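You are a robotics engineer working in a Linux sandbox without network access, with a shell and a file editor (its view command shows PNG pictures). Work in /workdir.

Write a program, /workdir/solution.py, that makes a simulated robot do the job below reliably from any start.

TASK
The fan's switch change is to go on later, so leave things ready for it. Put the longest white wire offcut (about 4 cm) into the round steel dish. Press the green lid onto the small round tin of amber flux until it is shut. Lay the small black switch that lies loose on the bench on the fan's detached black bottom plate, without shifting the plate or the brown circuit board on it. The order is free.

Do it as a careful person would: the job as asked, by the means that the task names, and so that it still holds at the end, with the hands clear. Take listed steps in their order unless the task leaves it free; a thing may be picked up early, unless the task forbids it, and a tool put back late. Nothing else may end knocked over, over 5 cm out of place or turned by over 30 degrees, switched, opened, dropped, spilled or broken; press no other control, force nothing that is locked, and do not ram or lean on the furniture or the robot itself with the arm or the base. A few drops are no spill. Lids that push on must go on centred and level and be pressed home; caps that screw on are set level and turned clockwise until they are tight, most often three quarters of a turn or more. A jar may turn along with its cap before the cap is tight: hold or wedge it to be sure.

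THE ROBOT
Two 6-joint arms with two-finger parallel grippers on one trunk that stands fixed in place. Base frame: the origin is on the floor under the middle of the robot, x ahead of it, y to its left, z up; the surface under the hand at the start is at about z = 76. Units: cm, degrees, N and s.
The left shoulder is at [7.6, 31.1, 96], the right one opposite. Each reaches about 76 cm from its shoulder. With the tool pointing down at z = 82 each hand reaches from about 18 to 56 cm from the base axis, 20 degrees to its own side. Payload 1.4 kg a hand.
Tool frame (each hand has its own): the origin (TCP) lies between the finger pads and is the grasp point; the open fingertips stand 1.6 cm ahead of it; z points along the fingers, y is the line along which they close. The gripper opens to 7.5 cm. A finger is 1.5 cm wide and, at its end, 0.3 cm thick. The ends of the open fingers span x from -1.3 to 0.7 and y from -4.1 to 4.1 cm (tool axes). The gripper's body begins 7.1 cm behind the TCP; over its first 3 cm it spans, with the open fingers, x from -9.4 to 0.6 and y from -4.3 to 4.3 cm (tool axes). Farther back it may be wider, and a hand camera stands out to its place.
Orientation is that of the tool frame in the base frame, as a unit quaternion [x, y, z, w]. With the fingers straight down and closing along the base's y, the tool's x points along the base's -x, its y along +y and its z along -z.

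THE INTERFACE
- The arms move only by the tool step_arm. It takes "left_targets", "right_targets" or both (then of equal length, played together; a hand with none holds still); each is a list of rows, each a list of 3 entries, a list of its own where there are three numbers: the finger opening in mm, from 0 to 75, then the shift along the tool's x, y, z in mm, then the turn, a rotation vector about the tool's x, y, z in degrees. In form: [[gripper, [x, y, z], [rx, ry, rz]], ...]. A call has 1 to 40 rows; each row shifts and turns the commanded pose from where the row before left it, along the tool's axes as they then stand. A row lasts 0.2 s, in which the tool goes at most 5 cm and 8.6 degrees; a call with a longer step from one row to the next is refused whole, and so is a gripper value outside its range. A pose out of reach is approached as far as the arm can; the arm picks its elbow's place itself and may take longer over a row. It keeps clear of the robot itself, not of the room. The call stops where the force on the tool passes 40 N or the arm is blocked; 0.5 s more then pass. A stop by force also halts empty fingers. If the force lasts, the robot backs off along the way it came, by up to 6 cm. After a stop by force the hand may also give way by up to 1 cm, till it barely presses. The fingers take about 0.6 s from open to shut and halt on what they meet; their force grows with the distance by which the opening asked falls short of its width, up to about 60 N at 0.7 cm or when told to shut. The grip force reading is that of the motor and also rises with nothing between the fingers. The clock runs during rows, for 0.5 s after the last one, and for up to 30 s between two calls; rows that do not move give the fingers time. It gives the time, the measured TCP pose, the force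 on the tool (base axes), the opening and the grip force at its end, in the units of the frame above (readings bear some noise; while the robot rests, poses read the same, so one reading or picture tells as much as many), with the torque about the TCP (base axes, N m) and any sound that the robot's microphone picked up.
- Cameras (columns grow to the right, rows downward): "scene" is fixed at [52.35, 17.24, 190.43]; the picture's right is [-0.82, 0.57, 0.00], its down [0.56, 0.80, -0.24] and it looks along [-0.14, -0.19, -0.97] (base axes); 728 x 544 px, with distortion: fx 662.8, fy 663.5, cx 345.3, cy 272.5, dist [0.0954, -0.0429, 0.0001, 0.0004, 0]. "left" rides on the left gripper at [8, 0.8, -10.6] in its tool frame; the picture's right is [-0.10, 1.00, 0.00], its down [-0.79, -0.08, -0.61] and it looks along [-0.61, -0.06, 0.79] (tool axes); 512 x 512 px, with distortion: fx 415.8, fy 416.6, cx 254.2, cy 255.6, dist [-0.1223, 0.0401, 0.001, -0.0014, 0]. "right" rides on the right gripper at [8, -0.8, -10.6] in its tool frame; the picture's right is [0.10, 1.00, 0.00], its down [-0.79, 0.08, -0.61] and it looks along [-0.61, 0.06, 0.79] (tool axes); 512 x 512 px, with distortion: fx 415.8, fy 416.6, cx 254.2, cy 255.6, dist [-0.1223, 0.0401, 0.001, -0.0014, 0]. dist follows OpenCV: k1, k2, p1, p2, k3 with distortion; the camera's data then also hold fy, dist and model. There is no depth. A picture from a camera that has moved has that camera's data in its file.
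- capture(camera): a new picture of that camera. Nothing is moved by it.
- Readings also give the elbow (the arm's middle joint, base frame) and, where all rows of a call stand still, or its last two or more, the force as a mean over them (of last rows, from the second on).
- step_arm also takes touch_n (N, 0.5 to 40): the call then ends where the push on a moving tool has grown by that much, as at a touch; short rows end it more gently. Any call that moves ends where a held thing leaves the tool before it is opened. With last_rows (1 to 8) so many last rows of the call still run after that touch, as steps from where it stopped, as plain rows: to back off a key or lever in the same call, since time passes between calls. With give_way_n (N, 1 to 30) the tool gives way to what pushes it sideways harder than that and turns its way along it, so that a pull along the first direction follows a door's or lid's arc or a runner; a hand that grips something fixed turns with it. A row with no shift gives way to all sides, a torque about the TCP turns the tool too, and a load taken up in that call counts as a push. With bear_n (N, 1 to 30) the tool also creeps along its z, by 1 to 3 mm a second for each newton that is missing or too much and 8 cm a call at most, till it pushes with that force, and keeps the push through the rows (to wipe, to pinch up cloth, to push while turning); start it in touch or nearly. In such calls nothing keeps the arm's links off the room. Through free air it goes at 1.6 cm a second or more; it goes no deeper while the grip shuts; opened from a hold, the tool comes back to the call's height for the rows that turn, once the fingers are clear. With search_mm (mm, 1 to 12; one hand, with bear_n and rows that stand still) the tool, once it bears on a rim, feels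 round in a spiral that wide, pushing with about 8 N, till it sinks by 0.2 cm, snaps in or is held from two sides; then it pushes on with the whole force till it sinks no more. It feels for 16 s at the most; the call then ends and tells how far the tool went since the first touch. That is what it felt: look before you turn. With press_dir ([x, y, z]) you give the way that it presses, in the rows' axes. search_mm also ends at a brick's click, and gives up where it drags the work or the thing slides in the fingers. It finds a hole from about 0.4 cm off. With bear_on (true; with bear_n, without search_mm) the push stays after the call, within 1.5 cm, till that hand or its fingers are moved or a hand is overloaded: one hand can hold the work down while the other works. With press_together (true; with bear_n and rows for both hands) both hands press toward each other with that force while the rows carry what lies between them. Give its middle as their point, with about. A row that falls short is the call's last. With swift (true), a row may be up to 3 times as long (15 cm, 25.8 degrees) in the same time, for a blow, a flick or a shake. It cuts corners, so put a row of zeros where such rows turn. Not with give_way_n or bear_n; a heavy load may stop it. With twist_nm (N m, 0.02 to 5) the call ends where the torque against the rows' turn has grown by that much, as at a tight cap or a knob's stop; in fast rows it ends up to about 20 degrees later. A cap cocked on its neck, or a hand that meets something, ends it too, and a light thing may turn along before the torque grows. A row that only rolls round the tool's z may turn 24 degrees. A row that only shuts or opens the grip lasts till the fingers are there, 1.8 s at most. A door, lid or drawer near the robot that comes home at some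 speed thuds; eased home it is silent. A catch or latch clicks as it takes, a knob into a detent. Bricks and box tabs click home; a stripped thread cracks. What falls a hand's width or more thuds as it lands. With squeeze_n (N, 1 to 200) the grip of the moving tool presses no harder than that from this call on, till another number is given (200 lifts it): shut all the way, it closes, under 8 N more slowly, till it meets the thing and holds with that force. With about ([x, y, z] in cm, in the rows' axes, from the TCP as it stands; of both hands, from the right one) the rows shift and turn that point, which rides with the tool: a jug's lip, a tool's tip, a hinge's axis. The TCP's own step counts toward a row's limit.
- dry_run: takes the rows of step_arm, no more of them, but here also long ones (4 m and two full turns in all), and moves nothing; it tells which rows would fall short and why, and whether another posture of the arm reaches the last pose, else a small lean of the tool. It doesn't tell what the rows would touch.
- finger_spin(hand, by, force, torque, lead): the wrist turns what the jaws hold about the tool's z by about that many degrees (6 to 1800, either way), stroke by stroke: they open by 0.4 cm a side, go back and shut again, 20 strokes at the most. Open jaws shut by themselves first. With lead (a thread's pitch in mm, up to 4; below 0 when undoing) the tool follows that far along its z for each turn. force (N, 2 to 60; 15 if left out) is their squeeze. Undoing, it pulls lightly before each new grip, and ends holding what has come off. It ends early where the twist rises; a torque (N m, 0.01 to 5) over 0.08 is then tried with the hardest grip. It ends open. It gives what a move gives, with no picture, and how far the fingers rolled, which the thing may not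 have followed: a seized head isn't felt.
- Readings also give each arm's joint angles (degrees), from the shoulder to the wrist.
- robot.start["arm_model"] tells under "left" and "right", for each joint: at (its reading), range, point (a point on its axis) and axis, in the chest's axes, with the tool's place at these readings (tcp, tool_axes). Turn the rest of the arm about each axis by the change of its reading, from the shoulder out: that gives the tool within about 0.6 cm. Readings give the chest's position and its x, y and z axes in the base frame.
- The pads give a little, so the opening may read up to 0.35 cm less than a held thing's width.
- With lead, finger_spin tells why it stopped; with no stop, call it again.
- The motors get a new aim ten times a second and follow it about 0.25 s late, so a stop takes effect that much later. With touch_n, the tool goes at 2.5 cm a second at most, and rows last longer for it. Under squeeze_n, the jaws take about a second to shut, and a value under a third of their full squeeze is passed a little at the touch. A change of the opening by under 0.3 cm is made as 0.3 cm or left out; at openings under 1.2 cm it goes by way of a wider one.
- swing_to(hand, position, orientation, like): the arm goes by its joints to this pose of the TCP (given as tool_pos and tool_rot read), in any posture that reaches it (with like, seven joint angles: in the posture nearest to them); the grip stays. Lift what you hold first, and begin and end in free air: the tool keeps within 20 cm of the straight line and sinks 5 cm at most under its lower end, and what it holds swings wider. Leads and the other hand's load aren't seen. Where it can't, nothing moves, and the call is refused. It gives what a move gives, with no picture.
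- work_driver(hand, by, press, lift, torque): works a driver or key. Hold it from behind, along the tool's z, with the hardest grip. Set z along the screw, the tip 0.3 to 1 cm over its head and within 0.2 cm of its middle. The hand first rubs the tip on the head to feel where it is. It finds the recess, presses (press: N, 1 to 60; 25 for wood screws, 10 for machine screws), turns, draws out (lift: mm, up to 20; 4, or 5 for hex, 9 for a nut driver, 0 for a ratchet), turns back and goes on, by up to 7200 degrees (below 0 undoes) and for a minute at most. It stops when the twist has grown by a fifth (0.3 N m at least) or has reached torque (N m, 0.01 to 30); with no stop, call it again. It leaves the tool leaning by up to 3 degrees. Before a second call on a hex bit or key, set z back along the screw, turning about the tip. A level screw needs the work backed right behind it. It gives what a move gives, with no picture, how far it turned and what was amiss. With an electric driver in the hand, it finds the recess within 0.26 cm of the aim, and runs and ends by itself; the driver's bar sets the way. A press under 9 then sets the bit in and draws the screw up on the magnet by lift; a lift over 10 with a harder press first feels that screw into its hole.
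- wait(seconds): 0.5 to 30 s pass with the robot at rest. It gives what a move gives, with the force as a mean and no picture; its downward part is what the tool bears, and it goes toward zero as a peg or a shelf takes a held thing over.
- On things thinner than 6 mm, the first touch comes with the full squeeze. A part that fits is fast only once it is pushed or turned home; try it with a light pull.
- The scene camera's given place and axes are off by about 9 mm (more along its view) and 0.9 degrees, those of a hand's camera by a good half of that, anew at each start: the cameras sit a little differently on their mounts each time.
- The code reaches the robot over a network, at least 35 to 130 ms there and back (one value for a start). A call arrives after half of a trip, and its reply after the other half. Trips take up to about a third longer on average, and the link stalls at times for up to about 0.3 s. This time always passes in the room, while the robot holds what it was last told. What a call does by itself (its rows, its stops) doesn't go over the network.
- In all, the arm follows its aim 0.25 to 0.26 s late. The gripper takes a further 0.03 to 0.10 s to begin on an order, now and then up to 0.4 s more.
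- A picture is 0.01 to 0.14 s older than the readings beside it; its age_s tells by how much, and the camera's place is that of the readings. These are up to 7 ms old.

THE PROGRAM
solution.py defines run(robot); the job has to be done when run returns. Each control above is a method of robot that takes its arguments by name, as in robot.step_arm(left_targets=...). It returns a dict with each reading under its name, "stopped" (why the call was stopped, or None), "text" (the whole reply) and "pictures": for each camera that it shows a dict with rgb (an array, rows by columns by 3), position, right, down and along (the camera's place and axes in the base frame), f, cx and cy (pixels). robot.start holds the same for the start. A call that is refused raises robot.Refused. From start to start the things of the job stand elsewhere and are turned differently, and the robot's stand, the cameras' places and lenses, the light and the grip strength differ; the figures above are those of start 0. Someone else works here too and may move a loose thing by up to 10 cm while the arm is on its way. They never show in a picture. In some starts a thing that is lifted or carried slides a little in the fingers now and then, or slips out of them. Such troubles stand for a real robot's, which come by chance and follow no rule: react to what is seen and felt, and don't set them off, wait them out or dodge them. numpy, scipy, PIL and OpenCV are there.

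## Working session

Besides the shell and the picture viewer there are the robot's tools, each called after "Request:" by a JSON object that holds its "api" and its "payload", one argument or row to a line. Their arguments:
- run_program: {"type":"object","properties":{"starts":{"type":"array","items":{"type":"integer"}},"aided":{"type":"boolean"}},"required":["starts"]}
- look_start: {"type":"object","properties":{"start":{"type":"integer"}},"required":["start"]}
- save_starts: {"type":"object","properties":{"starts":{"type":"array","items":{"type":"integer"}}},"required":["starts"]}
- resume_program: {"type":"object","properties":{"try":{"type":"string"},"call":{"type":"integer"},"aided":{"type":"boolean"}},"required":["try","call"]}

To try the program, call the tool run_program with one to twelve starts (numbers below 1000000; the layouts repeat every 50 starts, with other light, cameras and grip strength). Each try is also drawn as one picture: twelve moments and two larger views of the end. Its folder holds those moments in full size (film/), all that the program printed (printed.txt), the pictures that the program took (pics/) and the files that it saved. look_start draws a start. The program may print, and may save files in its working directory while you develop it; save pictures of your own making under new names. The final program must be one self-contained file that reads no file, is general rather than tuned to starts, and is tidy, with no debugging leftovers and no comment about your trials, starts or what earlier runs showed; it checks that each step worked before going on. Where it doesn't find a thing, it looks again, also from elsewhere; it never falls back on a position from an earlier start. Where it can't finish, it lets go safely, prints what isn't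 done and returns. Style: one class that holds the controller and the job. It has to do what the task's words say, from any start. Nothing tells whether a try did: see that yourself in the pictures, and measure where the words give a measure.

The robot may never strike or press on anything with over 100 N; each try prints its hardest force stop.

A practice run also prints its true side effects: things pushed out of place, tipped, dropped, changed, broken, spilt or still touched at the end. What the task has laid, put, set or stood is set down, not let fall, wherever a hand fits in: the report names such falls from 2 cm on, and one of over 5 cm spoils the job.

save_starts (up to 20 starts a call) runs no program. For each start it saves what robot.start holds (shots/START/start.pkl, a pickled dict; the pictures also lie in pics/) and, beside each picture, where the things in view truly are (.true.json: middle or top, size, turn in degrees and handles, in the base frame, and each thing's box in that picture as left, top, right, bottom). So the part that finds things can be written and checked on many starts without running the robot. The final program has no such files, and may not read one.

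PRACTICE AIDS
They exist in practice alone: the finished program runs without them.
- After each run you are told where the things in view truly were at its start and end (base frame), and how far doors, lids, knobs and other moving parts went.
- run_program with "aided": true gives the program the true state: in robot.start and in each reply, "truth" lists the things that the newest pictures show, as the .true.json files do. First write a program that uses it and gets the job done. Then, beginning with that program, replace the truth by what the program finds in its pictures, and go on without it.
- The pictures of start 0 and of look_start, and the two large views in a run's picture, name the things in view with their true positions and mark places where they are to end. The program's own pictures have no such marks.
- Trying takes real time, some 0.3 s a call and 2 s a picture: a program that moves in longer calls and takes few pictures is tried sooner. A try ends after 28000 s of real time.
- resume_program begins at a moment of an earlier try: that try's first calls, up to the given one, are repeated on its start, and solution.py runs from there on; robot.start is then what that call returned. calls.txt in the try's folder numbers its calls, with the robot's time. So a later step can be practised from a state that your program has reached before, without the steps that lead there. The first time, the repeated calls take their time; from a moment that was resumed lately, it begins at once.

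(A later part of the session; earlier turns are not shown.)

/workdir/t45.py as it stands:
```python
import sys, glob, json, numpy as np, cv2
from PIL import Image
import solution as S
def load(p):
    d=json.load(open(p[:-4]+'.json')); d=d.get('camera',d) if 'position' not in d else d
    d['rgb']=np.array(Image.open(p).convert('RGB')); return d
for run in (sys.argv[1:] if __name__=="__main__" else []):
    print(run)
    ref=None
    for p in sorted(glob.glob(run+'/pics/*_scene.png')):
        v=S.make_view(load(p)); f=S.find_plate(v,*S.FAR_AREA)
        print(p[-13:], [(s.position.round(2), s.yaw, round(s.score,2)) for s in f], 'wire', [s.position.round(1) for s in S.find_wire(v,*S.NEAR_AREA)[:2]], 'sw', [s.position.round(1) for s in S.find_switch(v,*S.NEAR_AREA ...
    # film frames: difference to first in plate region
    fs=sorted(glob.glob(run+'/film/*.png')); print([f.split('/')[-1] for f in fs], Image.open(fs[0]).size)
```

View /workdir/retries_044.png

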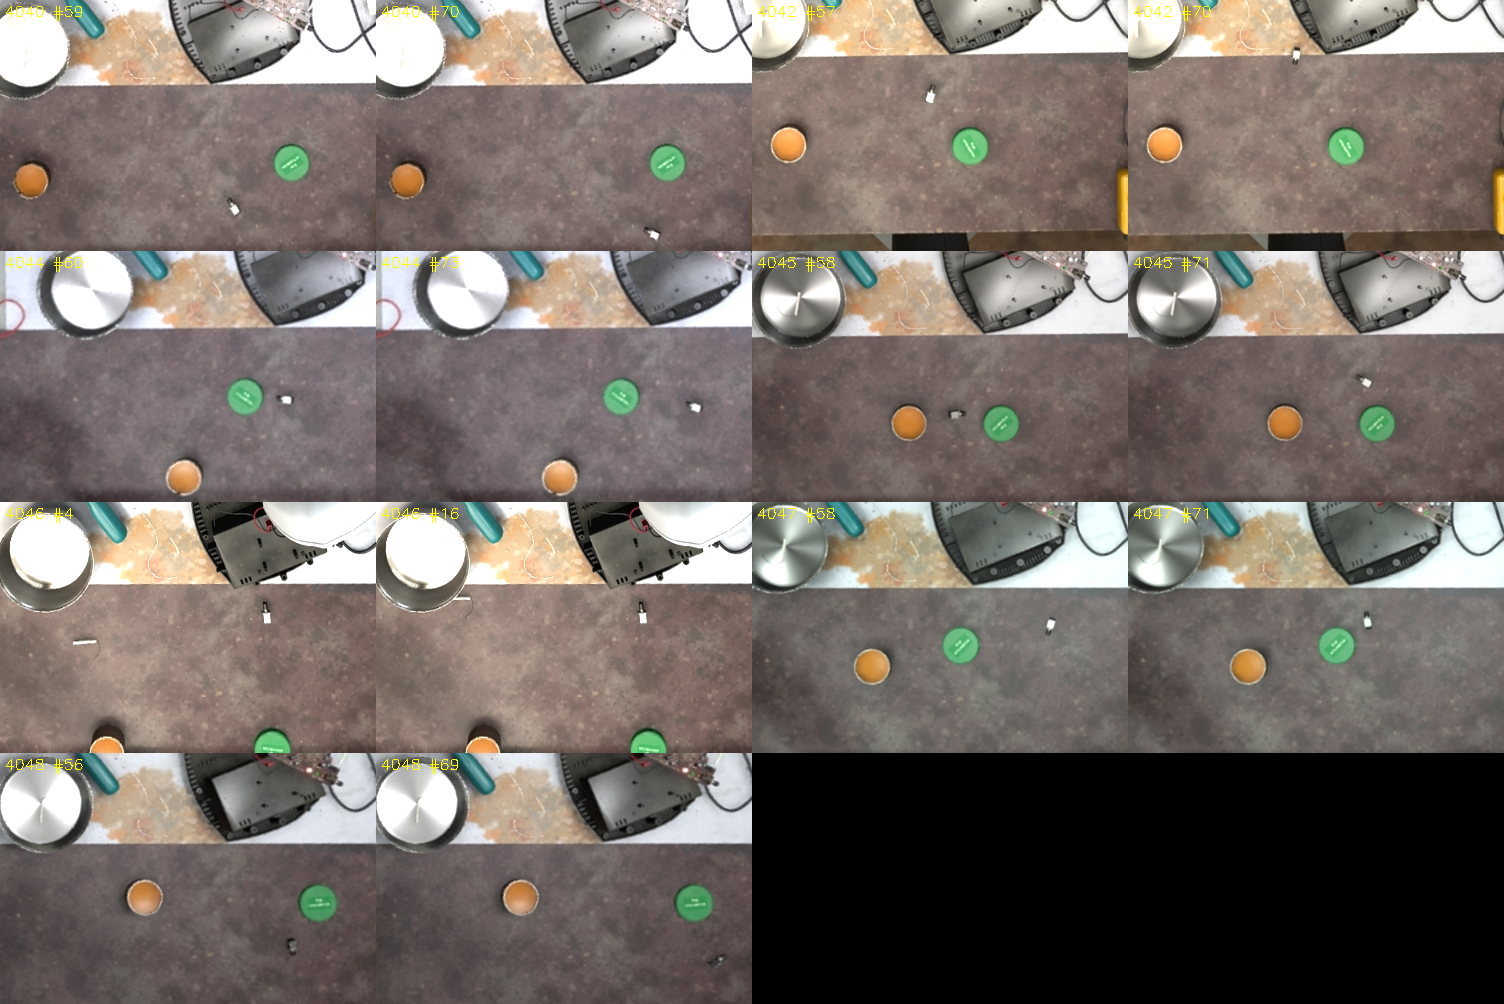

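Request:
{"api": "run_program", "payload": {
  "starts": [5000,5003,5007,5012,5016,5019,5023,5026,5030,5033,5036,5038],
  "aided": false
}}

```text
start 5000: the program ran to its end; ended at 197 s after 175 calls; force stops 0; side effects: none; picture: runs/045_start5000/film.png
truly, at the start (base frame, cm): white wire offcut middle [39.1, 17.7, 76.2], turned -113.0 degrees; screw dish middle [55.0, 22.0, 78.1], turned -90.0 degrees; flux tin lid middle [33.8, -19.1, 76.4], turned 85.0 degrees; flux tin middle [24.2, 2.9, 76.9], turned 129.0 degrees; new power switch middle [43.8, -2.9, 76.7], turned 127.0 degrees; fan bottom plate middle [60.4, -11.4, 78.7], turned -68.0 degrees; new power switch button middle [42.8, -1.6, 76.4], slid to -0.0 (shut 0.0, open 0.3); torch charging plug middle [28.8, -35.1, 79.7], turned -90.0 degrees; torch slider middle [23.1, -35.5, 79.2], slid to 0.0 (shut 0.0, open 0.7); yellow torch middle [24.9, -35.5, 77.5], turned -90.0 degrees; worn power switch button middle [58.1, -22.8, 80.7], slid to -0.0 (shut 0.0, open 0.3); worn power switch middle [58.9, -21.4, 80.5], turned -118.0 degrees; red battery connector middle [61.1, -12.2, 80.7], turned -68.0 degrees; fan speed slider middle [60.5, -21.9, 81.2], slid to 0.0 (shut 0.0, open 0.5); red battery wire middle [62.3, -11.0, 81.5]; black battery wire middle [61.1, -8.9, 79.6]
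truly, at the end (base frame, cm): white wire offcut middle [53.8, 22.6, 77.6], turned 167.0 degrees; screw dish middle [55.0, 22.0, 78.1], turned -90.0 degrees; flux tin lid middle [24.2, 2.9, 77.6], turned 125.0 degrees; flux tin middle [24.2, 2.9, 76.9], turned 129.0 degrees; new power switch middle [55.0, -8.9, 80.7], turned 27.0 degrees; fan bottom plate middle [60.4, -11.4, 78.7], turned -68.0 degrees; soldering iron plug middle [25.3, -50.8, 81.0], turned -90.0 degrees; soldering iron switch middle [24.9, -43.5, 80.0], turned to -12.0 degrees (shut -12.0, open 12.0); power strip plug middle [34.3, -50.8, 81.0], turned -90.0 degrees; power strip switch middle [34.0, -43.5, 80.0], turned to 12.0 degrees (shut -12.0, open 12.0); torch charging plug middle [28.8, -35.1, 79.7], turned -90.0 degrees; torch slider middle [23.1, -35.5, 79.2], slid to 0.0 (shut 0.0, open 0.7); yellow torch middle [24.9, -35.5, 77.5], turned -90.0 degrees; power strip cord middle [44.5, -43.5, 79.0]; red meter lead middle [50.3, 40.4, 76.3]; soldering iron cord middle [36.4, -54.6, 66.2]
truly, parts that move: new power switch button slides from 0 (shut) to 3 (open) mm: -0 at the start, -0 to -0 on the way, -0 at the end; torch slider slides from 0 (shut) to 7 (open) mm: 0 at the start, 0 to 0 on the way, 0 at the end; worn power switch button slides from 0 (shut) to 3 (open) mm: -0 at the start, -0 to -0 on the way, -0 at the end; fan speed slider slides from 0 (shut) to 5 (open) mm: 0 at the start, 0 to 0 on the way, 0 at the end; soldering iron switch turns from -12 (shut) to 12 (open) degrees: -12 at the start, -12 to -12 on the way, -12 at the end; power strip switch turns from -12 (shut) to 12 (open) degrees: 12 at the start, 12 to 12 on the way, 12 at the end; night lamp slider slides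 from 0 (shut) to 5 (open) mm: 0 at the start, 0 to 0 on the way, 0 at the end; voltmeter dial turns from 0 (shut) to 90 (open) degrees: 0 at the start, 0 to 0 on the way, 0 at the end
Done.

start 5003: the program ran to its end; ended at 175 s after 169 calls; force stops 0; side effects: none; picture: runs/045_start5003/film.png
truly, at the start (base frame, cm): white wire offcut middle [43.1, 5.4, 76.2], turned 165.0 degrees; screw dish middle [55.0, 27.0, 78.1], turned -90.0 degrees; flux tin lid middle [26.4, -7.2, 76.4], turned -38.0 degrees; flux tin middle [32.0, 21.2, 76.9], turned -120.0 degrees; new power switch middle [37.1, -9.4, 76.7], turned 15.0 degrees; fan bottom plate middle [60.4, -6.4, 78.7], turned -68.0 degrees; new power switch button middle [38.7, -9.0, 76.4], slid to -0.0 (shut 0.0, open 0.3); torch charging plug middle [28.8, -30.1, 79.7], turned -90.0 degrees; torch slider middle [23.1, -30.5, 79.2], slid to 0.0 (shut 0.0, open 0.7); yellow torch middle [24.9, -30.5, 77.5], turned -90.0 degrees; teal cross screwdriver middle [64.3, 21.2, 77.4], turned 38.0 degrees; red meter lead middle [50.3, 45.4, 76.3]; worn power switch button middle [58.1, -17.8, 80.7], slid to -0.0 (shut 0.0, open 0.3); soldering iron switch middle [24.9, -38.5, 80.0], turned to -12.0 degrees (shut -12.0, open 12.0); worn power switch middle [58.9, -16.4, 80.5], turned -118.0 degrees; red battery connector middle [61.1, -7.2, 80.7], turned -68.0 degrees
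truly, at the end (base frame, cm): white wire offcut middle [53.9, 27.3, 77.6], turned 177.0 degrees; screw dish middle [55.0, 27.0, 78.1], turned -90.0 degrees; flux tin lid middle [32.0, 21.2, 77.6], turned 5.0 degrees; flux tin middle [32.0, 21.2, 76.9], turned -120.0 degrees; new power switch middle [54.9, -3.8, 80.7], turned 30.0 degrees; fan bottom plate middle [60.4, -6.4, 78.7], turned -68.0 degrees; soldering iron plug middle [25.3, -45.8, 81.0], turned -90.0 degrees; power strip plug middle [34.3, -45.8, 81.0], turned -90.0 degrees; soldering iron switch middle [24.9, -38.5, 80.0], turned to -12.0 degrees (shut -12.0, open 12.0); power strip switch middle [34.0, -38.5, 80.0], turned to 12.0 degrees (shut -12.0, open 12.0); torch charging plug middle [28.8, -30.1, 79.7], turned -90.0 degrees; torch slider middle [23.1, -30.5, 79.2], slid to 0.0 (shut 0.0, open 0.7); yellow torch middle [24.9, -30.5, 77.5], turned -90.0 degrees; power strip cord middle [44.5, -38.5, 79.0]; red meter lead middle [50.3, 45.4, 76.3]; soldering iron cord middle [36.4, -49.6, 66.2]
truly, parts that move: new power switch button slides from 0 (shut) to 3 (open) mm: -0 at the start, -0 to -0 on the way, -0 at the end; torch slider slides from 0 (shut) to 7 (open) mm: 0 at the start, 0 to 0 on the way, 0 at the end; worn power switch button slides from 0 (shut) to 3 (open) mm: -0 at the start, -0 to -0 on the way, -0 at the end; soldering iron switch turns from -12 (shut) to 12 (open) degrees: -12 at the start, -12 to -12 on the way, -12 at the end; power strip switch turns from -12 (shut) to 12 (open) degrees: 12 at the start, 12 to 12 on the way, 12 at the end; voltmeter dial turns from 0 (shut) to 90 (open) degrees: 0 at the start, 0 to 0 on the way, 0 at the end; fan speed slider slides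 from 0 (shut) to 5 (open) mm: 0 at the start, 0 to 0 on the way, 0 at the end; night lamp slider slides from 0 (shut) to 5 (open) mm: 0 at the start, 0 to 0 on the way, 0 at the end
Done.

start 5007: the program ran to its end; ended at 306 s after 253 calls; force stops 0; side effects: none; picture: runs/045_start5007/film.png
truly, at the start (base frame, cm): white wire offcut middle [35.5, 17.1, 76.2], turned -73.0 degrees; screw dish middle [55.0, 22.0, 78.1], turned -90.0 degrees; flux tin lid middle [25.5, -12.8, 76.4], turned 66.0 degrees; flux tin middle [22.8, 9.6, 76.9], turned -167.0 degrees; new power switch middle [43.4, -24.7, 76.7], turned -101.0 degrees; fan bottom plate middle [60.4, -11.4, 78.7], turned -68.0 degrees; new power switch button middle [43.1, -26.3, 76.4], slid to -0.0 (shut 0.0, open 0.3); yellow torch middle [24.9, -35.5, 77.5], turned -90.0 degrees; red meter lead middle [50.3, 40.4, 76.3]; worn power switch button middle [58.1, -22.8, 80.7], slid to -0.0 (shut 0.0, open 0.3); worn power switch middle [58.9, -21.4, 80.5], turned -118.0 degrees; power strip switch middle [34.0, -43.5, 80.0], turned to 12.0 degrees (shut -12.0, open 12.0); red battery connector middle [61.1, -12.2, 80.7], turned -68.0 degrees; fan speed slider middle [60.5, -21.9, 81.2], slid to 0.0 (shut 0.0, open 0.5); red battery wire middle [62.3, -11.0, 81.5]; black battery wire middle [61.1, -8.9, 79.6]
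truly, at the end (base frame, cm): white wire offcut middle [54.2, 22.5, 77.6], turned -9.0 degrees; screw dish middle [55.0, 22.0, 78.1], turned -90.0 degrees; flux tin lid middle [22.8, 9.7, 77.6], turned 72.0 degrees; flux tin middle [22.8, 9.7, 76.9], turned -167.0 degrees; new power switch middle [56.0, -7.8, 80.7], turned -157.0 degrees; fan bottom plate middle [60.4, -11.4, 78.7], turned -68.0 degrees; soldering iron plug middle [25.3, -50.8, 81.0], turned -90.0 degrees; soldering iron switch middle [24.9, -43.5, 80.0], turned to -12.0 degrees (shut -12.0, open 12.0); power strip plug middle [34.3, -50.8, 81.0], turned -90.0 degrees; power strip switch middle [34.0, -43.5, 80.0], turned to 12.0 degrees (shut -12.0, open 12.0); torch charging plug middle [28.8, -35.1, 79.7], turned -90.0 degrees; torch slider middle [23.1, -35.5, 79.2], slid to 0.0 (shut 0.0, open 0.7); yellow torch middle [24.9, -35.5, 77.5], turned -90.0 degrees; power strip cord middle [44.5, -43.5, 79.0]; red meter lead middle [50.3, 40.4, 76.3]; charger lead middle [51.5, -36.1, 77.8]
truly, parts that move: new power switch button slides from 0 (shut) to 3 (open) mm: -0 at the start, -0 to -0 on the way, -0 at the end; worn power switch button slides from 0 (shut) to 3 (open) mm: -0 at the start, -0 to -0 on the way, -0 at the end; power strip switch turns from -12 (shut) to 12 (open) degrees: 12 at the start, 12 to 12 on the way, 12 at the end; fan speed slider slides from 0 (shut) to 5 (open) mm: 0 at the start, 0 to 0 on the way, 0 at the end; soldering iron switch turns from -12 (shut) to 12 (open) degrees: -12 at the start, -12 to -12 on the way, -12 at the end; torch slider slides from 0 (shut) to 7 (open) mm: 0 at the start, 0 to 0 on the way, 0 at the end; night lamp slider slides from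 0 (shut) to 5 (open) mm: 0 at the start, 0 to 0 on the way, 0 at the end
Done.

start 5012: the program ran to its end; ended at 197 s after 172 calls; force stops 0; side effects: none; picture: runs/045_start5012/film.png
truly, at the start (base frame, cm): white wire offcut middle [44.4, 1.7, 76.2], turned -119.0 degrees; screw dish middle [55.0, 22.0, 78.1], turned -90.0 degrees; flux tin lid middle [36.4, -18.1, 76.4], turned 6.0 degrees; flux tin middle [23.6, 13.6, 76.9], turned -114.0 degrees; new power switch middle [40.1, -23.9, 76.7], turned 100.0 degrees; fan bottom plate middle [60.4, -11.4, 78.7], turned -68.0 degrees; new power switch button middle [39.8, -22.3, 76.4], slid to -0.0 (shut 0.0, open 0.3); torch charging plug middle [28.8, -35.1, 79.7], turned -90.0 degrees; yellow torch middle [24.9, -35.5, 77.5], turned -90.0 degrees; worn power switch button middle [58.1, -22.8, 80.7], slid to -0.0 (shut 0.0, open 0.3); worn power switch middle [58.9, -21.4, 80.5], turned -118.0 degrees; fan speed slider middle [60.5, -21.9, 81.2], slid to 0.0 (shut 0.0, open 0.5); charger lead middle [51.5, -36.1, 77.8]; red battery connector middle [61.1, -12.2, 80.7], turned -68.0 degrees; power strip cord middle [44.5, -43.5, 79.0]; fan control board middle [61.9, -17.9, 80.7], turned -118.0 degrees
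truly, at the end (base frame, cm): white wire offcut middle [54.0, 22.3, 77.6], turned -9.0 degrees; screw dish middle [55.0, 22.0, 78.1], turned -90.0 degrees; flux tin lid middle [23.7, 13.3, 77.6], turned 16.0 degrees; flux tin middle [23.7, 13.3, 76.9], turned -116.0 degrees; new power switch middle [55.3, -8.3, 80.7], turned 27.0 degrees; fan bottom plate middle [60.4, -11.4, 78.7], turned -68.0 degrees; soldering iron plug middle [25.3, -50.8, 81.0], turned -90.0 degrees; soldering iron switch middle [24.9, -43.5, 80.0], turned to -12.0 degrees (shut -12.0, open 12.0); power strip plug middle [34.3, -50.8, 81.0], turned -90.0 degrees; power strip switch middle [34.0, -43.5, 80.0], turned to 12.0 degrees (shut -12.0, open 12.0); torch charging plug middle [28.8, -35.1, 79.7], turned -90.0 degrees; torch slider middle [23.1, -35.5, 79.2], slid to 0.0 (shut 0.0, open 0.7); yellow torch middle [24.9, -35.5, 77.5], turned -90.0 degrees; power strip cord middle [44.5, -43.5, 79.0]; red meter lead middle [50.3, 40.4, 76.3]; soldering iron cord middle [36.4, -54.6, 66.2]
truly, parts that move: new power switch button slides from 0 (shut) to 3 (open) mm: -0 at the start, -0 to -0 on the way, -0 at the end; worn power switch button slides from 0 (shut) to 3 (open) mm: -0 at the start, -0 to -0 on the way, -0 at the end; fan speed slider slides from 0 (shut) to 5 (open) mm: 0 at the start, 0 to 0 on the way, 0 at the end; soldering iron switch turns from -12 (shut) to 12 (open) degrees: -12 at the start, -12 to -12 on the way, -12 at the end; power strip switch turns from -12 (shut) to 12 (open) degrees: 12 at the start, 12 to 12 on the way, 12 at the end; torch slider slides from 0 (shut) to 7 (open) mm: 0 at the start, 0 to 0 on the way, 0 at the end; night lamp slider slides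 from 0 (shut) to 5 (open) mm: 0 at the start, 0 to 0 on the way, 0 at the end
Done.

start 5016: the program ran to its end; ended at 243 s after 231 calls; force stops 0; side effects: none; picture: runs/045_start5016/film.png
truly, at the start (base frame, cm): white wire offcut middle [47.5, 5.9, 76.2], turned -93.0 degrees; screw dish middle [55.0, 22.0, 78.1], turned -90.0 degrees; flux tin lid middle [23.7, -10.3, 76.4], turned 169.0 degrees; flux tin middle [35.2, 1.1, 76.9], turned -19.0 degrees; new power switch middle [44.1, -13.9, 76.7], turned -152.0 degrees; fan bottom plate middle [60.4, -11.4, 78.7], turned -68.0 degrees; torch charging plug middle [28.8, -35.1, 79.7], turned -90.0 degrees; new power switch button middle [42.7, -14.7, 76.4], slid to -0.0 (shut 0.0, open 0.3); torch slider middle [23.1, -35.5, 79.2], slid to 0.0 (shut 0.0, open 0.7); yellow torch middle [24.9, -35.5, 77.5], turned -90.0 degrees; soldering iron switch middle [24.9, -43.5, 80.0], turned to -12.0 degrees (shut -12.0, open 12.0); power strip switch middle [34.0, -43.5, 80.0], turned to 12.0 degrees (shut -12.0, open 12.0); worn power switch button middle [58.1, -22.8, 80.7], slid to -0.0 (shut 0.0, open 0.3); worn power switch middle [58.9, -21.4, 80.5], turned -118.0 degrees; charger lead middle [51.5, -36.1, 77.8]; fan speed slider middle [60.5, -21.9, 81.2], slid to 0.0 (shut 0.0, open 0.5)
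truly, at the end (base frame, cm): white wire offcut middle [54.2, 21.7, 77.6], turned -8.0 degrees; screw dish middle [55.0, 22.0, 78.1], turned -90.0 degrees; flux tin lid middle [35.3, 1.0, 77.6], turned -163.0 degrees; new power switch middle [56.2, -7.7, 80.7], turned -152.0 degrees; fan bottom plate middle [60.4, -11.4, 78.7], turned -68.0 degrees; soldering iron plug middle [25.3, -50.8, 81.0], turned -90.0 degrees; soldering iron switch middle [24.9, -43.5, 80.0], turned to -12.0 degrees (shut -12.0, open 12.0); power strip plug middle [34.3, -50.8, 81.0], turned -90.0 degrees; power strip switch middle [34.0, -43.5, 80.0], turned to 12.0 degrees (shut -12.0, open 12.0); torch charging plug middle [28.8, -35.1, 79.7], turned -90.0 degrees; torch slider middle [23.1, -35.5, 79.2], slid to 0.0 (shut 0.0, open 0.7); yellow torch middle [24.9, -35.5, 77.5], turned -90.0 degrees; power strip cord middle [44.5, -43.5, 79.0]; red meter lead middle [50.3, 40.4, 76.3]; charger lead middle [51.5, -36.1, 77.8]; soldering iron cord middle [36.4, -54.6, 66.2]
truly, parts that move: new power switch button slides from 0 (shut) to 3 (open) mm: -0 at the start, -0 to -0 on the way, -0 at the end; torch slider slides from 0 (shut) to 7 (open) mm: 0 at the start, 0 to 0 on the way, 0 at the end; soldering iron switch turns from -12 (shut) to 12 (open) degrees: -12 at the start, -12 to -12 on the way, -12 at the end; power strip switch turns from -12 (shut) to 12 (open) degrees: 12 at the start, 12 to 12 on the way, 12 at the end; worn power switch button slides from 0 (shut) to 3 (open) mm: -0 at the start, -0 to -0 on the way, -0 at the end; fan speed slider slides from 0 (shut) to 5 (open) mm: 0 at the start, 0 to 0 on the way, 0 at the end; night lamp slider slides from 0 (shut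) to 5 (open) mm: 0 at the start, 0 to 0 on the way, 0 at the end
Done.

start 5019: the program ran to its end; ended at 194 s after 183 calls; force stops 0; side effects: none; picture: runs/045_start5019/film.png
truly, at the start (base frame, cm): white wire offcut middle [51.3, 12.7, 76.2], turned 10.0 degrees; screw dish middle [60.0, 22.0, 78.1], turned -90.0 degrees; flux tin lid middle [44.8, -5.4, 76.4], turned -97.0 degrees; flux tin middle [28.3, 0.0, 76.9], turned -119.0 degrees; new power switch middle [40.2, -23.1, 76.7], turned -75.0 degrees; fan bottom plate middle [65.4, -11.4, 78.7], turned -68.0 degrees; new power switch button middle [40.6, -24.7, 76.4], slid to -0.0 (shut 0.0, open 0.3); torch slider middle [28.1, -35.5, 79.2], slid to 0.0 (shut 0.0, open 0.7); yellow torch middle [29.9, -35.5, 77.5], turned -90.0 degrees; soldering iron switch middle [29.9, -43.5, 80.0], turned to -12.0 degrees (shut -12.0, open 12.0); power strip switch middle [39.1, -43.5, 80.0], turned to 12.0 degrees (shut -12.0, open 12.0); worn power switch middle [63.9, -21.4, 80.5], turned -118.0 degrees; red battery connector middle [66.1, -12.2, 80.7], turned -68.0 degrees; black battery wire middle [66.1, -8.8, 79.6]; red battery wire middle [67.3, -11.0, 81.5]; fan control board middle [66.9, -17.9, 80.7], turned -118.0 degrees
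truly, at the end (base frame, cm): white wire offcut middle [58.6, 22.4, 77.6], turned -9.0 degrees; screw dish middle [60.0, 22.0, 78.1], turned -90.0 degrees; flux tin lid middle [28.3, 0.0, 77.6], turned -73.0 degrees; new power switch middle [61.0, -8.1, 80.7], turned 22.0 degrees; fan bottom plate middle [65.4, -11.4, 78.7], turned -68.0 degrees; soldering iron plug middle [30.3, -50.8, 81.0], turned -90.0 degrees; soldering iron switch middle [29.9, -43.5, 80.0], turned to -12.0 degrees (shut -12.0, open 12.0); power strip plug middle [39.3, -50.8, 81.0], turned -90.0 degrees; torch slider middle [28.1, -35.5, 79.2], slid to 0.0 (shut 0.0, open 0.7); power strip switch middle [39.1, -43.5, 80.0], turned to 12.0 degrees (shut -12.0, open 12.0); torch charging plug middle [33.8, -35.1, 79.7], turned -90.0 degrees; yellow torch middle [29.9, -35.5, 77.5], turned -90.0 degrees; power strip cord middle [49.5, -43.5, 79.0]; soldering iron cord middle [41.4, -54.6, 66.2]; red meter lead middle [55.3, 40.4, 76.3]; charger lead middle [56.5, -36.1, 77.8]
truly, parts that move: new power switch button slides from 0 (shut) to 3 (open) mm: -0 at the start, -0 to -0 on the way, -0 at the end; torch slider slides from 0 (shut) to 7 (open) mm: 0 at the start, 0 to 0 on the way, 0 at the end; soldering iron switch turns from -12 (shut) to 12 (open) degrees: -12 at the start, -12 to -12 on the way, -12 at the end; power strip switch turns from -12 (shut) to 12 (open) degrees: 12 at the start, 12 to 12 on the way, 12 at the end; night lamp slider slides from 0 (shut) to 5 (open) mm: 0 at the start, 0 to 0 on the way, 0 at the end; worn power switch button slides from 0 (shut) to 3 (open) mm: -0 at the start, -0 to -0 on the way, -0 at the end; voltmeter dial turns from 0 (shut) to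 90 (open) degrees: 0 at the start, 0 to 0 on the way, 0 at the end
Done.

start 5023: the program ran to its end; ended at 182 s after 170 calls; force stops 0; side effects: none; picture: runs/045_start5023/film.png
truly, at the start (base frame, cm): white wire offcut middle [43.8, 7.2, 76.2], turned 90.0 degrees; screw dish middle [55.0, 27.0, 78.1], turned -90.0 degrees; flux tin lid middle [23.6, -9.1, 76.4], turned 58.0 degrees; flux tin middle [29.0, 25.4, 76.9], turned -24.0 degrees; new power switch middle [39.3, -12.0, 76.7], turned -28.0 degrees; fan bottom plate middle [60.4, -6.4, 78.7], turned -68.0 degrees; new power switch button middle [40.7, -12.8, 76.4], slid to -0.0 (shut 0.0, open 0.3); yellow torch middle [24.9, -30.5, 77.5], turned -90.0 degrees; power strip switch middle [34.1, -38.5, 80.0], turned to 12.0 degrees (shut -12.0, open 12.0); worn power switch button middle [58.1, -17.8, 80.7], slid to -0.0 (shut 0.0, open 0.3); worn power switch middle [58.9, -16.4, 80.5], turned -118.0 degrees; teal cross screwdriver middle [64.3, 21.2, 77.4], turned 38.0 degrees; red battery connector middle [61.1, -7.2, 80.7], turned -68.0 degrees; fan speed slider middle [60.5, -16.9, 81.2], slid to 0.0 (shut 0.0, open 0.5); charger lead middle [51.5, -31.1, 77.8]; power strip cord middle [44.5, -38.5, 79.0]
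truly, at the end (base frame, cm): white wire offcut middle [54.2, 27.1, 77.6], turned 179.0 degrees; screw dish middle [55.0, 27.0, 78.1], turned -90.0 degrees; flux tin lid middle [29.0, 25.4, 77.6], turned 110.0 degrees; flux tin middle [29.0, 25.4, 76.9], turned -24.0 degrees; new power switch middle [55.5, -3.2, 80.7], turned 28.0 degrees; fan bottom plate middle [60.4, -6.4, 78.7], turned -68.0 degrees; soldering iron plug middle [25.3, -45.8, 81.0], turned -90.0 degrees; power strip plug middle [34.3, -45.8, 81.0], turned -90.0 degrees; soldering iron switch middle [24.9, -38.5, 80.0], turned to -12.0 degrees (shut -12.0, open 12.0); power strip switch middle [34.1, -38.5, 80.0], turned to 12.0 degrees (shut -12.0, open 12.0); torch charging plug middle [28.8, -30.1, 79.7], turned -90.0 degrees; torch slider middle [23.1, -30.5, 79.2], slid to 0.0 (shut 0.0, open 0.7); yellow torch middle [24.9, -30.5, 77.5], turned -90.0 degrees; power strip cord middle [44.5, -38.5, 79.0]; red meter lead middle [50.3, 45.4, 76.3]; soldering iron cord middle [36.4, -49.6, 66.2]
truly, parts that move: new power switch button slides from 0 (shut) to 3 (open) mm: -0 at the start, -0 to -0 on the way, -0 at the end; power strip switch turns from -12 (shut) to 12 (open) degrees: 12 at the start, 12 to 12 on the way, 12 at the end; worn power switch button slides from 0 (shut) to 3 (open) mm: -0 at the start, -0 to -0 on the way, -0 at the end; fan speed slider slides from 0 (shut) to 5 (open) mm: 0 at the start, 0 to 0 on the way, 0 at the end; soldering iron switch turns from -12 (shut) to 12 (open) degrees: -12 at the start, -12 to -12 on the way, -12 at the end; torch slider slides from 0 (shut) to 7 (open) mm: 0 at the start, 0 to 0 on the way, 0 at the end; night lamp slider slides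 from 0 (shut) to 5 (open) mm: 0 at the start, 0 to 0 on the way, 0 at the end
Done.

start 5026: the program ran to its end; ended at 200 s after 180 calls; force stops 0; side effects: none; picture: runs/045_start5026/film.png
truly, at the start (base frame, cm): white wire offcut middle [35.5, 10.3, 76.2], turned -160.0 degrees; screw dish middle [55.0, 22.0, 78.1], turned -90.0 degrees; flux tin lid middle [27.0, -18.4, 76.4], turned -121.0 degrees; flux tin middle [35.9, 4.0, 76.9], turned -120.0 degrees; new power switch middle [37.3, -16.3, 76.7], turned -76.0 degrees; fan bottom plate middle [60.4, -11.4, 78.7], turned -68.0 degrees; new power switch button middle [37.7, -17.9, 76.4], slid to -0.0 (shut 0.0, open 0.3); torch charging plug middle [28.8, -35.1, 79.7], turned -90.0 degrees; torch slider middle [23.1, -35.5, 79.2], slid to 0.0 (shut 0.0, open 0.7); yellow torch middle [24.9, -35.5, 77.5], turned -90.0 degrees; teal cross screwdriver middle [64.3, 16.2, 77.4], turned 38.0 degrees; soldering iron switch middle [24.9, -43.5, 80.0], turned to -12.0 degrees (shut -12.0, open 12.0); red meter lead middle [50.3, 40.4, 76.3]; power strip switch middle [34.0, -43.5, 80.0], turned to 12.0 degrees (shut -12.0, open 12.0); solder wire middle [64.8, 12.5, 76.7]; worn power switch button middle [58.1, -22.8, 80.7], slid to -0.0 (shut 0.0, open 0.3)
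truly, at the end (base frame, cm): white wire offcut middle [53.8, 22.2, 77.6], turned 171.0 degrees; screw dish middle [55.0, 22.0, 78.1], turned -90.0 degrees; flux tin lid middle [36.0, 4.0, 77.6], turned -100.0 degrees; flux tin middle [36.0, 4.0, 76.9], turned -121.0 degrees; new power switch middle [55.7, -8.3, 80.7], turned 19.0 degrees; fan bottom plate middle [60.4, -11.4, 78.7], turned -68.0 degrees; soldering iron plug middle [25.3, -50.8, 81.0], turned -90.0 degrees; soldering iron switch middle [24.9, -43.5, 80.0], turned to -12.0 degrees (shut -12.0, open 12.0); power strip plug middle [34.3, -50.8, 81.0], turned -90.0 degrees; power strip switch middle [34.0, -43.5, 80.0], turned to 12.0 degrees (shut -12.0, open 12.0); torch charging plug middle [28.8, -35.1, 79.7], turned -90.0 degrees; torch slider middle [23.1, -35.5, 79.2], slid to 0.0 (shut 0.0, open 0.7); yellow torch middle [24.9, -35.5, 77.5], turned -90.0 degrees; power strip cord middle [44.5, -43.5, 79.0]; red meter lead middle [50.3, 40.4, 76.3]; soldering iron cord middle [36.4, -54.6, 66.2]
truly, parts that move: new power switch button slides from 0 (shut) to 3 (open) mm: -0 at the start, -0 to -0 on the way, -0 at the end; torch slider slides from 0 (shut) to 7 (open) mm: 0 at the start, 0 to 0 on the way, 0 at the end; soldering iron switch turns from -12 (shut) to 12 (open) degrees: -12 at the start, -12 to -12 on the way, -12 at the end; power strip switch turns from -12 (shut) to 12 (open) degrees: 12 at the start, 12 to 12 on the way, 12 at the end; worn power switch button slides from 0 (shut) to 3 (open) mm: -0 at the start, -0 to -0 on the way, -0 at the end; voltmeter dial turns from 0 (shut) to 90 (open) degrees: 0 at the start, 0 to 0 on the way, 0 at the end; night lamp slider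 slides from 0 (shut) to 5 (open) mm: 0 at the start, 0 to 0 on the way, 0 at the end
Done.

start 5030: the program ran to its end; ended at 178 s after 167 calls; force stops 0; side effects: none; picture: runs/045_start5030/film.png
truly, at the start (base frame, cm): white wire offcut middle [45.3, 8.3, 76.2], turned 139.0 degrees; screw dish middle [55.0, 22.0, 78.1], turned -90.0 degrees; flux tin lid middle [26.6, -15.0, 76.4], turned -103.0 degrees; flux tin middle [35.6, 19.3, 76.9], turned 32.0 degrees; new power switch middle [32.8, -1.7, 76.7], turned 84.0 degrees; fan bottom plate middle [60.4, -11.4, 78.7], turned -68.0 degrees; new power switch button middle [33.0, -0.1, 76.4], slid to -0.0 (shut 0.0, open 0.3); torch charging plug middle [28.8, -35.1, 79.7], turned -90.0 degrees; red meter lead middle [50.3, 40.4, 76.3]; torch slider middle [23.1, -35.5, 79.2], slid to 0.0 (shut 0.0, open 0.7); yellow torch middle [24.9, -35.5, 77.5], turned -90.0 degrees; teal cross screwdriver middle [64.3, 16.2, 77.4], turned 38.0 degrees; red battery connector middle [61.1, -12.2, 80.7], turned -68.0 degrees; worn power switch button middle [58.1, -22.8, 80.7], slid to -0.0 (shut 0.0, open 0.3); worn power switch middle [58.9, -21.4, 80.5], turned -118.0 degrees; red meter probe middle [59.8, 42.5, 76.6], turned 180.0 degrees
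truly, at the end (base frame, cm): white wire offcut middle [54.3, 22.2, 77.6], turned 170.0 degrees; screw dish middle [55.0, 22.0, 78.1], turned -90.0 degrees; flux tin lid middle [35.6, 19.3, 77.6], turned -54.0 degrees; flux tin middle [35.6, 19.3, 76.9], turned 31.0 degrees; new power switch middle [55.1, -8.8, 80.7], turned 23.0 degrees; fan bottom plate middle [60.4, -11.4, 78.7], turned -68.0 degrees; soldering iron plug middle [25.3, -50.8, 81.0], turned -90.0 degrees; soldering iron switch middle [24.9, -43.5, 80.0], turned to -12.0 degrees (shut -12.0, open 12.0); power strip plug middle [34.3, -50.8, 81.0], turned -90.0 degrees; power strip switch middle [34.1, -43.5, 80.0], turned to 12.0 degrees (shut -12.0, open 12.0); torch charging plug middle [28.8, -35.1, 79.7], turned -90.0 degrees; torch slider middle [23.1, -35.5, 79.2], slid to 0.0 (shut 0.0, open 0.7); yellow torch middle [24.9, -35.5, 77.5], turned -90.0 degrees; power strip cord middle [44.5, -43.5, 79.0]; red meter lead middle [50.3, 40.4, 76.3]; charger lead middle [51.5, -36.1, 77.8]
truly, parts that move: new power switch button slides from 0 (shut) to 3 (open) mm: -0 at the start, -0 to -0 on the way, -0 at the end; torch slider slides from 0 (shut) to 7 (open) mm: 0 at the start, 0 to 0 on the way, 0 at the end; worn power switch button slides from 0 (shut) to 3 (open) mm: -0 at the start, -0 to -0 on the way, -0 at the end; voltmeter dial turns from 0 (shut) to 90 (open) degrees: 0 at the start, 0 to 0 on the way, 0 at the end; soldering iron switch turns from -12 (shut) to 12 (open) degrees: -12 at the start, -12 to -12 on the way, -12 at the end; power strip switch turns from -12 (shut) to 12 (open) degrees: 12 at the start, 12 to 12 on the way, 12 at the end; night lamp slider slides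 from 0 (shut) to 5 (open) mm: 0 at the start, 0 to 0 on the way, 0 at the end
Done.

start 5033: the program ran to its end; ended at 324 s after 295 calls; force stops 0; side effects: none; picture: runs/045_start5033/film.png
truly, at the start (base frame, cm): white wire offcut middle [43.5, -2.9, 76.2], turned 49.0 degrees; screw dish middle [55.0, 22.0, 78.1], turned -90.0 degrees; flux tin lid middle [40.5, -19.7, 76.4], turned -88.0 degrees; flux tin middle [39.5, 19.8, 76.9], turned -143.0 degrees; new power switch middle [27.6, -15.6, 76.7], turned 10.0 degrees; fan bottom plate middle [60.4, -11.4, 78.7], turned -68.0 degrees; new power switch button middle [29.2, -15.3, 76.4], slid to -0.0 (shut 0.0, open 0.3); yellow torch middle [24.9, -35.5, 77.5], turned -90.0 degrees; power strip switch middle [34.0, -43.5, 80.0], turned to 12.0 degrees (shut -12.0, open 12.0); worn power switch button middle [58.1, -22.8, 80.7], slid to -0.0 (shut 0.0, open 0.3); worn power switch middle [58.9, -21.4, 80.5], turned -118.0 degrees; teal cross screwdriver middle [64.3, 16.2, 77.4], turned 38.0 degrees; fan speed slider middle [60.5, -21.9, 81.2], slid to 0.0 (shut 0.0, open 0.5); red battery connector middle [61.1, -12.2, 80.7], turned -68.0 degrees; charger lead middle [51.5, -36.1, 77.8]; red battery wire middle [62.3, -11.0, 81.5]
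truly, at the end (base frame, cm): white wire offcut middle [53.8, 22.0, 77.6], turned -11.0 degrees; screw dish middle [55.0, 22.0, 78.1], turned -90.0 degrees; flux tin lid middle [39.5, 19.8, 77.6], turned -8.0 degrees; flux tin middle [39.5, 19.8, 76.9], turned -143.0 degrees; new power switch middle [55.2, -8.4, 80.7], turned 19.0 degrees; fan bottom plate middle [60.4, -11.4, 78.7], turned -68.0 degrees; soldering iron plug middle [25.3, -50.8, 81.0], turned -90.0 degrees; soldering iron switch middle [24.9, -43.5, 80.0], turned to -12.0 degrees (shut -12.0, open 12.0); power strip plug middle [34.3, -50.8, 81.0], turned -90.0 degrees; power strip switch middle [34.0, -43.5, 80.0], turned to 12.0 degrees (shut -12.0, open 12.0); torch charging plug middle [28.8, -35.1, 79.7], turned -90.0 degrees; torch slider middle [23.1, -35.5, 79.2], slid to 0.0 (shut 0.0, open 0.7); yellow torch middle [24.9, -35.5, 77.5], turned -90.0 degrees; power strip cord middle [44.5, -43.5, 79.0]; red meter lead middle [50.3, 40.4, 76.3]; soldering iron cord middle [36.4, -54.6, 66.2]
truly, parts that move: new power switch button slides from 0 (shut) to 3 (open) mm: -0 at the start, -0 to -0 on the way, -0 at the end; power strip switch turns from -12 (shut) to 12 (open) degrees: 12 at the start, 12 to 12 on the way, 12 at the end; worn power switch button slides from 0 (shut) to 3 (open) mm: -0 at the start, -0 to -0 on the way, -0 at the end; fan speed slider slides from 0 (shut) to 5 (open) mm: 0 at the start, 0 to 0 on the way, 0 at the end; soldering iron switch turns from -12 (shut) to 12 (open) degrees: -12 at the start, -12 to -12 on the way, -12 at the end; torch slider slides from 0 (shut) to 7 (open) mm: 0 at the start, 0 to 0 on the way, 0 at the end; night lamp slider slides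 from 0 (shut) to 5 (open) mm: 0 at the start, 0 to 0 on the way, 0 at the end
Done.

start 5036: the program ran to its end; ended at 195 s after 187 calls; force stops 0; side effects: none; picture: runs/045_start5036/film.png
truly, at the start (base frame, cm): white wire offcut middle [41.5, 18.2, 76.2], turned -14.0 degrees; screw dish middle [60.0, 22.0, 78.1], turned -90.0 degrees; flux tin lid middle [33.2, -11.2, 76.4], turned -87.0 degrees; flux tin middle [45.2, 3.8, 76.9], turned 6.0 degrees; new power switch middle [34.0, -17.2, 76.7], turned -31.0 degrees; fan bottom plate middle [65.4, -11.4, 78.7], turned -68.0 degrees; new power switch button middle [35.4, -18.0, 76.4], slid to -0.0 (shut 0.0, open 0.3); yellow torch middle [29.9, -35.5, 77.5], turned -90.0 degrees; red meter lead middle [55.3, 40.4, 76.3]; black meter lead middle [57.5, 58.3, 76.3]; power strip switch middle [39.0, -43.5, 80.0], turned to 12.0 degrees (shut -12.0, open 12.0); voltmeter dial middle [63.6, 50.0, 79.3], turned to 0.0 degrees (shut 0.0, open 90.0); red meter probe middle [64.9, 42.5, 76.6], turned 180.0 degrees; blue voltmeter middle [65.0, 50.0, 77.4], turned -90.0 degrees; six volt battery middle [56.5, 74.5, 81.3], turned -93.0 degrees
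truly, at the end (base frame, cm): white wire offcut middle [58.9, 22.4, 77.6], turned -7.0 degrees; screw dish middle [60.0, 22.0, 78.1], turned -90.0 degrees; flux tin lid middle [45.2, 3.7, 77.6], turned -64.0 degrees; flux tin middle [45.2, 3.7, 76.9], turned 6.0 degrees; new power switch middle [60.4, -8.5, 80.7], turned 19.0 degrees; fan bottom plate middle [65.4, -11.4, 78.7], turned -68.0 degrees; soldering iron plug middle [30.3, -50.8, 81.0], turned -90.0 degrees; soldering iron switch middle [29.9, -43.5, 80.0], turned to -12.0 degrees (shut -12.0, open 12.0); power strip plug middle [39.3, -50.8, 81.0], turned -90.0 degrees; torch slider middle [28.1, -35.5, 79.2], slid to 0.0 (shut 0.0, open 0.7); power strip switch middle [39.0, -43.5, 80.0], turned to 12.0 degrees (shut -12.0, open 12.0); torch charging plug middle [33.8, -35.1, 79.7], turned -90.0 degrees; yellow torch middle [29.9, -35.5, 77.5], turned -90.0 degrees; power strip cord middle [49.5, -43.5, 79.0]; soldering iron cord middle [41.4, -54.6, 66.2]; red meter lead middle [55.3, 40.4, 76.3]
truly, parts that move: new power switch button slides from 0 (shut) to 3 (open) mm: -0 at the start, -0 to -0 on the way, -0 at the end; power strip switch turns from -12 (shut) to 12 (open) degrees: 12 at the start, 12 to 12 on the way, 12 at the end; voltmeter dial turns from 0 (shut) to 90 (open) degrees: 0 at the start, 0 to 0 on the way, 0 at the end; soldering iron switch turns from -12 (shut) to 12 (open) degrees: -12 at the start, -12 to -12 on the way, -12 at the end; torch slider slides from 0 (shut) to 7 (open) mm: 0 at the start, 0 to 0 on the way, 0 at the end; worn power switch button slides from 0 (shut) to 3 (open) mm: -0 at the start, -0 to -0 on the way, -0 at the end; night lamp slider slides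 from 0 (shut) to 5 (open) mm: 0 at the start, 0 to 0 on the way, 0 at the end
Done.

start 5038: the program ran to its end; ended at 206 s after 182 calls; force stops 0; side effects: none; picture: runs/045_start5038/film.png
truly, at the start (base frame, cm): white wire offcut middle [35.8, 8.4, 76.2], turned 39.0 degrees; screw dish middle [55.0, 22.0, 78.1], turned -90.0 degrees; flux tin lid middle [26.5, -15.6, 76.4], turned 35.0 degrees; flux tin middle [35.0, 15.7, 76.9], turned 175.0 degrees; new power switch middle [38.9, -11.9, 76.7], turned -31.0 degrees; fan bottom plate middle [60.4, -11.4, 78.7], turned -68.0 degrees; new power switch button middle [40.3, -12.7, 76.4], slid to -0.0 (shut 0.0, open 0.3); torch charging plug middle [28.8, -35.1, 79.7], turned -90.0 degrees; torch slider middle [23.1, -35.5, 79.2], slid to 0.0 (shut 0.0, open 0.7); yellow torch middle [24.9, -35.5, 77.5], turned -90.0 degrees; worn power switch button middle [58.1, -22.8, 80.7], slid to -0.0 (shut 0.0, open 0.3); worn power switch middle [58.9, -21.4, 80.5], turned -118.0 degrees; red battery connector middle [61.1, -12.2, 80.7], turned -68.0 degrees; fan speed slider middle [60.5, -21.9, 81.2], slid to 0.0 (shut 0.0, open 0.5); power strip switch middle [34.0, -43.5, 80.0], turned to 12.0 degrees (shut -12.0, open 12.0); red battery wire middle [62.3, -11.0, 81.5]
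truly, at the end (base frame, cm): white wire offcut middle [53.7, 22.1, 77.6], turned -7.0 degrees; screw dish middle [55.0, 22.0, 78.1], turned -90.0 degrees; flux tin lid middle [35.0, 15.7, 77.6], turned 66.0 degrees; flux tin middle [35.0, 15.7, 76.9], turned 175.0 degrees; new power switch middle [55.2, -8.4, 80.7], turned 25.0 degrees; fan bottom plate middle [60.4, -11.4, 78.7], turned -68.0 degrees; soldering iron plug middle [25.3, -50.8, 81.0], turned -90.0 degrees; soldering iron switch middle [24.9, -43.5, 80.0], turned to -12.0 degrees (shut -12.0, open 12.0); power strip plug middle [34.3, -50.8, 81.0], turned -90.0 degrees; power strip switch middle [34.0, -43.5, 80.0], turned to 12.0 degrees (shut -12.0, open 12.0); torch charging plug middle [28.8, -35.1, 79.7], turned -90.0 degrees; torch slider middle [23.1, -35.5, 79.2], slid to 0.0 (shut 0.0, open 0.7); yellow torch middle [24.9, -35.5, 77.5], turned -90.0 degrees; power strip cord middle [44.5, -43.5, 79.0]; red meter lead middle [50.3, 40.4, 76.3]; charger lead middle [51.5, -36.1, 77.8]
truly, parts that move: new power switch button slides from 0 (shut) to 3 (open) mm: -0 at the start, -0 to -0 on the way, -0 at the end; torch slider slides from 0 (shut) to 7 (open) mm: 0 at the start, 0 to 0 on the way, 0 at the end; worn power switch button slides from 0 (shut) to 3 (open) mm: -0 at the start, -0 to -0 on the way, -0 at the end; fan speed slider slides from 0 (shut) to 5 (open) mm: 0 at the start, 0 to 0 on the way, 0 at the end; power strip switch turns from -12 (shut) to 12 (open) degrees: 12 at the start, 12 to 12 on the way, 12 at the end; soldering iron switch turns from -12 (shut) to 12 (open) degrees: -12 at the start, -12 to -12 on the way, -12 at the end; night lamp slider slides from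 0 (shut) to 5 (open) mm: 0 at the start, 0 to 0 on the way, 0 at the end
Done.
```

```bash
cd /workdir && python3 t46.py 'runs/045*'; for d in runs/045*; do echo $d: $(ls $d/pics | grep png | sed 's/.png//; s/_scene/S/; s/_left/l/; s/_right/r/' | tr '\n' ' '); done; cmp solution.py runs/045_start5000/solution.py && echo same
```

```text
runs/045_start5019 (0.05, -0.1, 0.99)
runs/045_start5030 (0.05, -0.2, 0.96)
12 runs
runs/045_start5000: 000l 000r 000S 004S 008l 010l 013l 015l 033l 052l 056S 060r 063r 065r 067r 091r 110r 114S 117r 120r 122r 124r 143r 146r 149r 153r 170r 202S
runs/045_start5003: 000l 000r 000S 004S 008l 010l 012l 014l 033l 053l 057S 061r 064r 066r 068r 090r 111r 115S 119l 121l 123l 125l 145l 148l 152l 154l 173l 195S
runs/045_start5007: 000l 000r 000S 003S 007l 009l 011l 014l 031l 051l 055S 059r 062r 064r 066r 088r 107r 111S 115l 117l 119l 123S 127l 129l 131l 133l 151S 154l 157l 159l 161l 183S 186r 188r 190r 208r 214l 216l 218l 220l 239l 244l 247l 249l 260l 286S
runs/045_start5012: 000l 000r 000S 004S 008l 010l 013l 015l 032l 052l 056S 059r 062r 064r 066r 088r 109r 113S 117l 119l 121l 123l 142l 148l 151l 153l 173l 198S
runs/045_start5016: 000l 000r 000S 004S 008l 010l 013l 015l 030l 032l 045l 047l 063S 067r 070r 072r 074r 097r 117r 121S 125l 127l 129l 131l 152l 155l 158l 161l 180l 213S 216l 218l 221l 223l 241l 259l 263S
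runs/045_start5019: 000l 000r 000S 004S 008l 010l 012l 014l 034l 053l 057S 061r 064r 066r 068r 092r 111r 115S 119r 121r 123r 127S 130r 133r 135r 137r 157r 160r 165r 168r 183r 211S
runs/045_start5023: 000l 000r 000S 004S 008l 010l 012l 015l 034l 054l 058S 062r 065r 067r 069r 091r 110r 114S 118l 120l 122l 124l 144l 148l 151l 153l 170l 197S
runs/045_start5026: 000l 000r 000S 004S 008l 010l 012l 015l 034l 056l 059S 063r 066r 068r 070r 094r 110r 114S 118l 120l 122l 124l 145l 148l 154l 157l 181l 207S
runs/045_start5030: 000l 000r 000S 004S 008l 010l 012l 014l 032l 050l 054S 058r 061r 063r 065r 086r 107r 111S 115l 117l 119l 121l 141l 144l 150l 153l 169l 193S
runs/045_start5033: 000l 000r 000S 004S 008l 011l 013l 017S 021r 024r 026r 028r 050r 071r 075S 079r 081r 083r 085r 126l 128l 131l 133l 155S 158l 161l 163l 165l 181l 201l 204S 207l 209l 211l 213l 248S 251l 253l 255l 257l 275l 279l 282l 285l 301l 329S
runs/045_start5036: 000l 000r 000S 003S 007l 009l 011l 013l 032l 052l 056S 060r 063r 065r 067r 089r 109r 113S 117l 119l 121l 123l 143l 145l 148l 152l 179l 215S
runs/045_start5038: 000l 000r 000S 004S 008l 010l 012l 016S 020r 023r 025r 027r 049r 068r 072S 076l 078l 080l 083l 103l 106l 110l 113l 132l 157S 160l 163l 165l 167l 185l 206l 210S
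same
```

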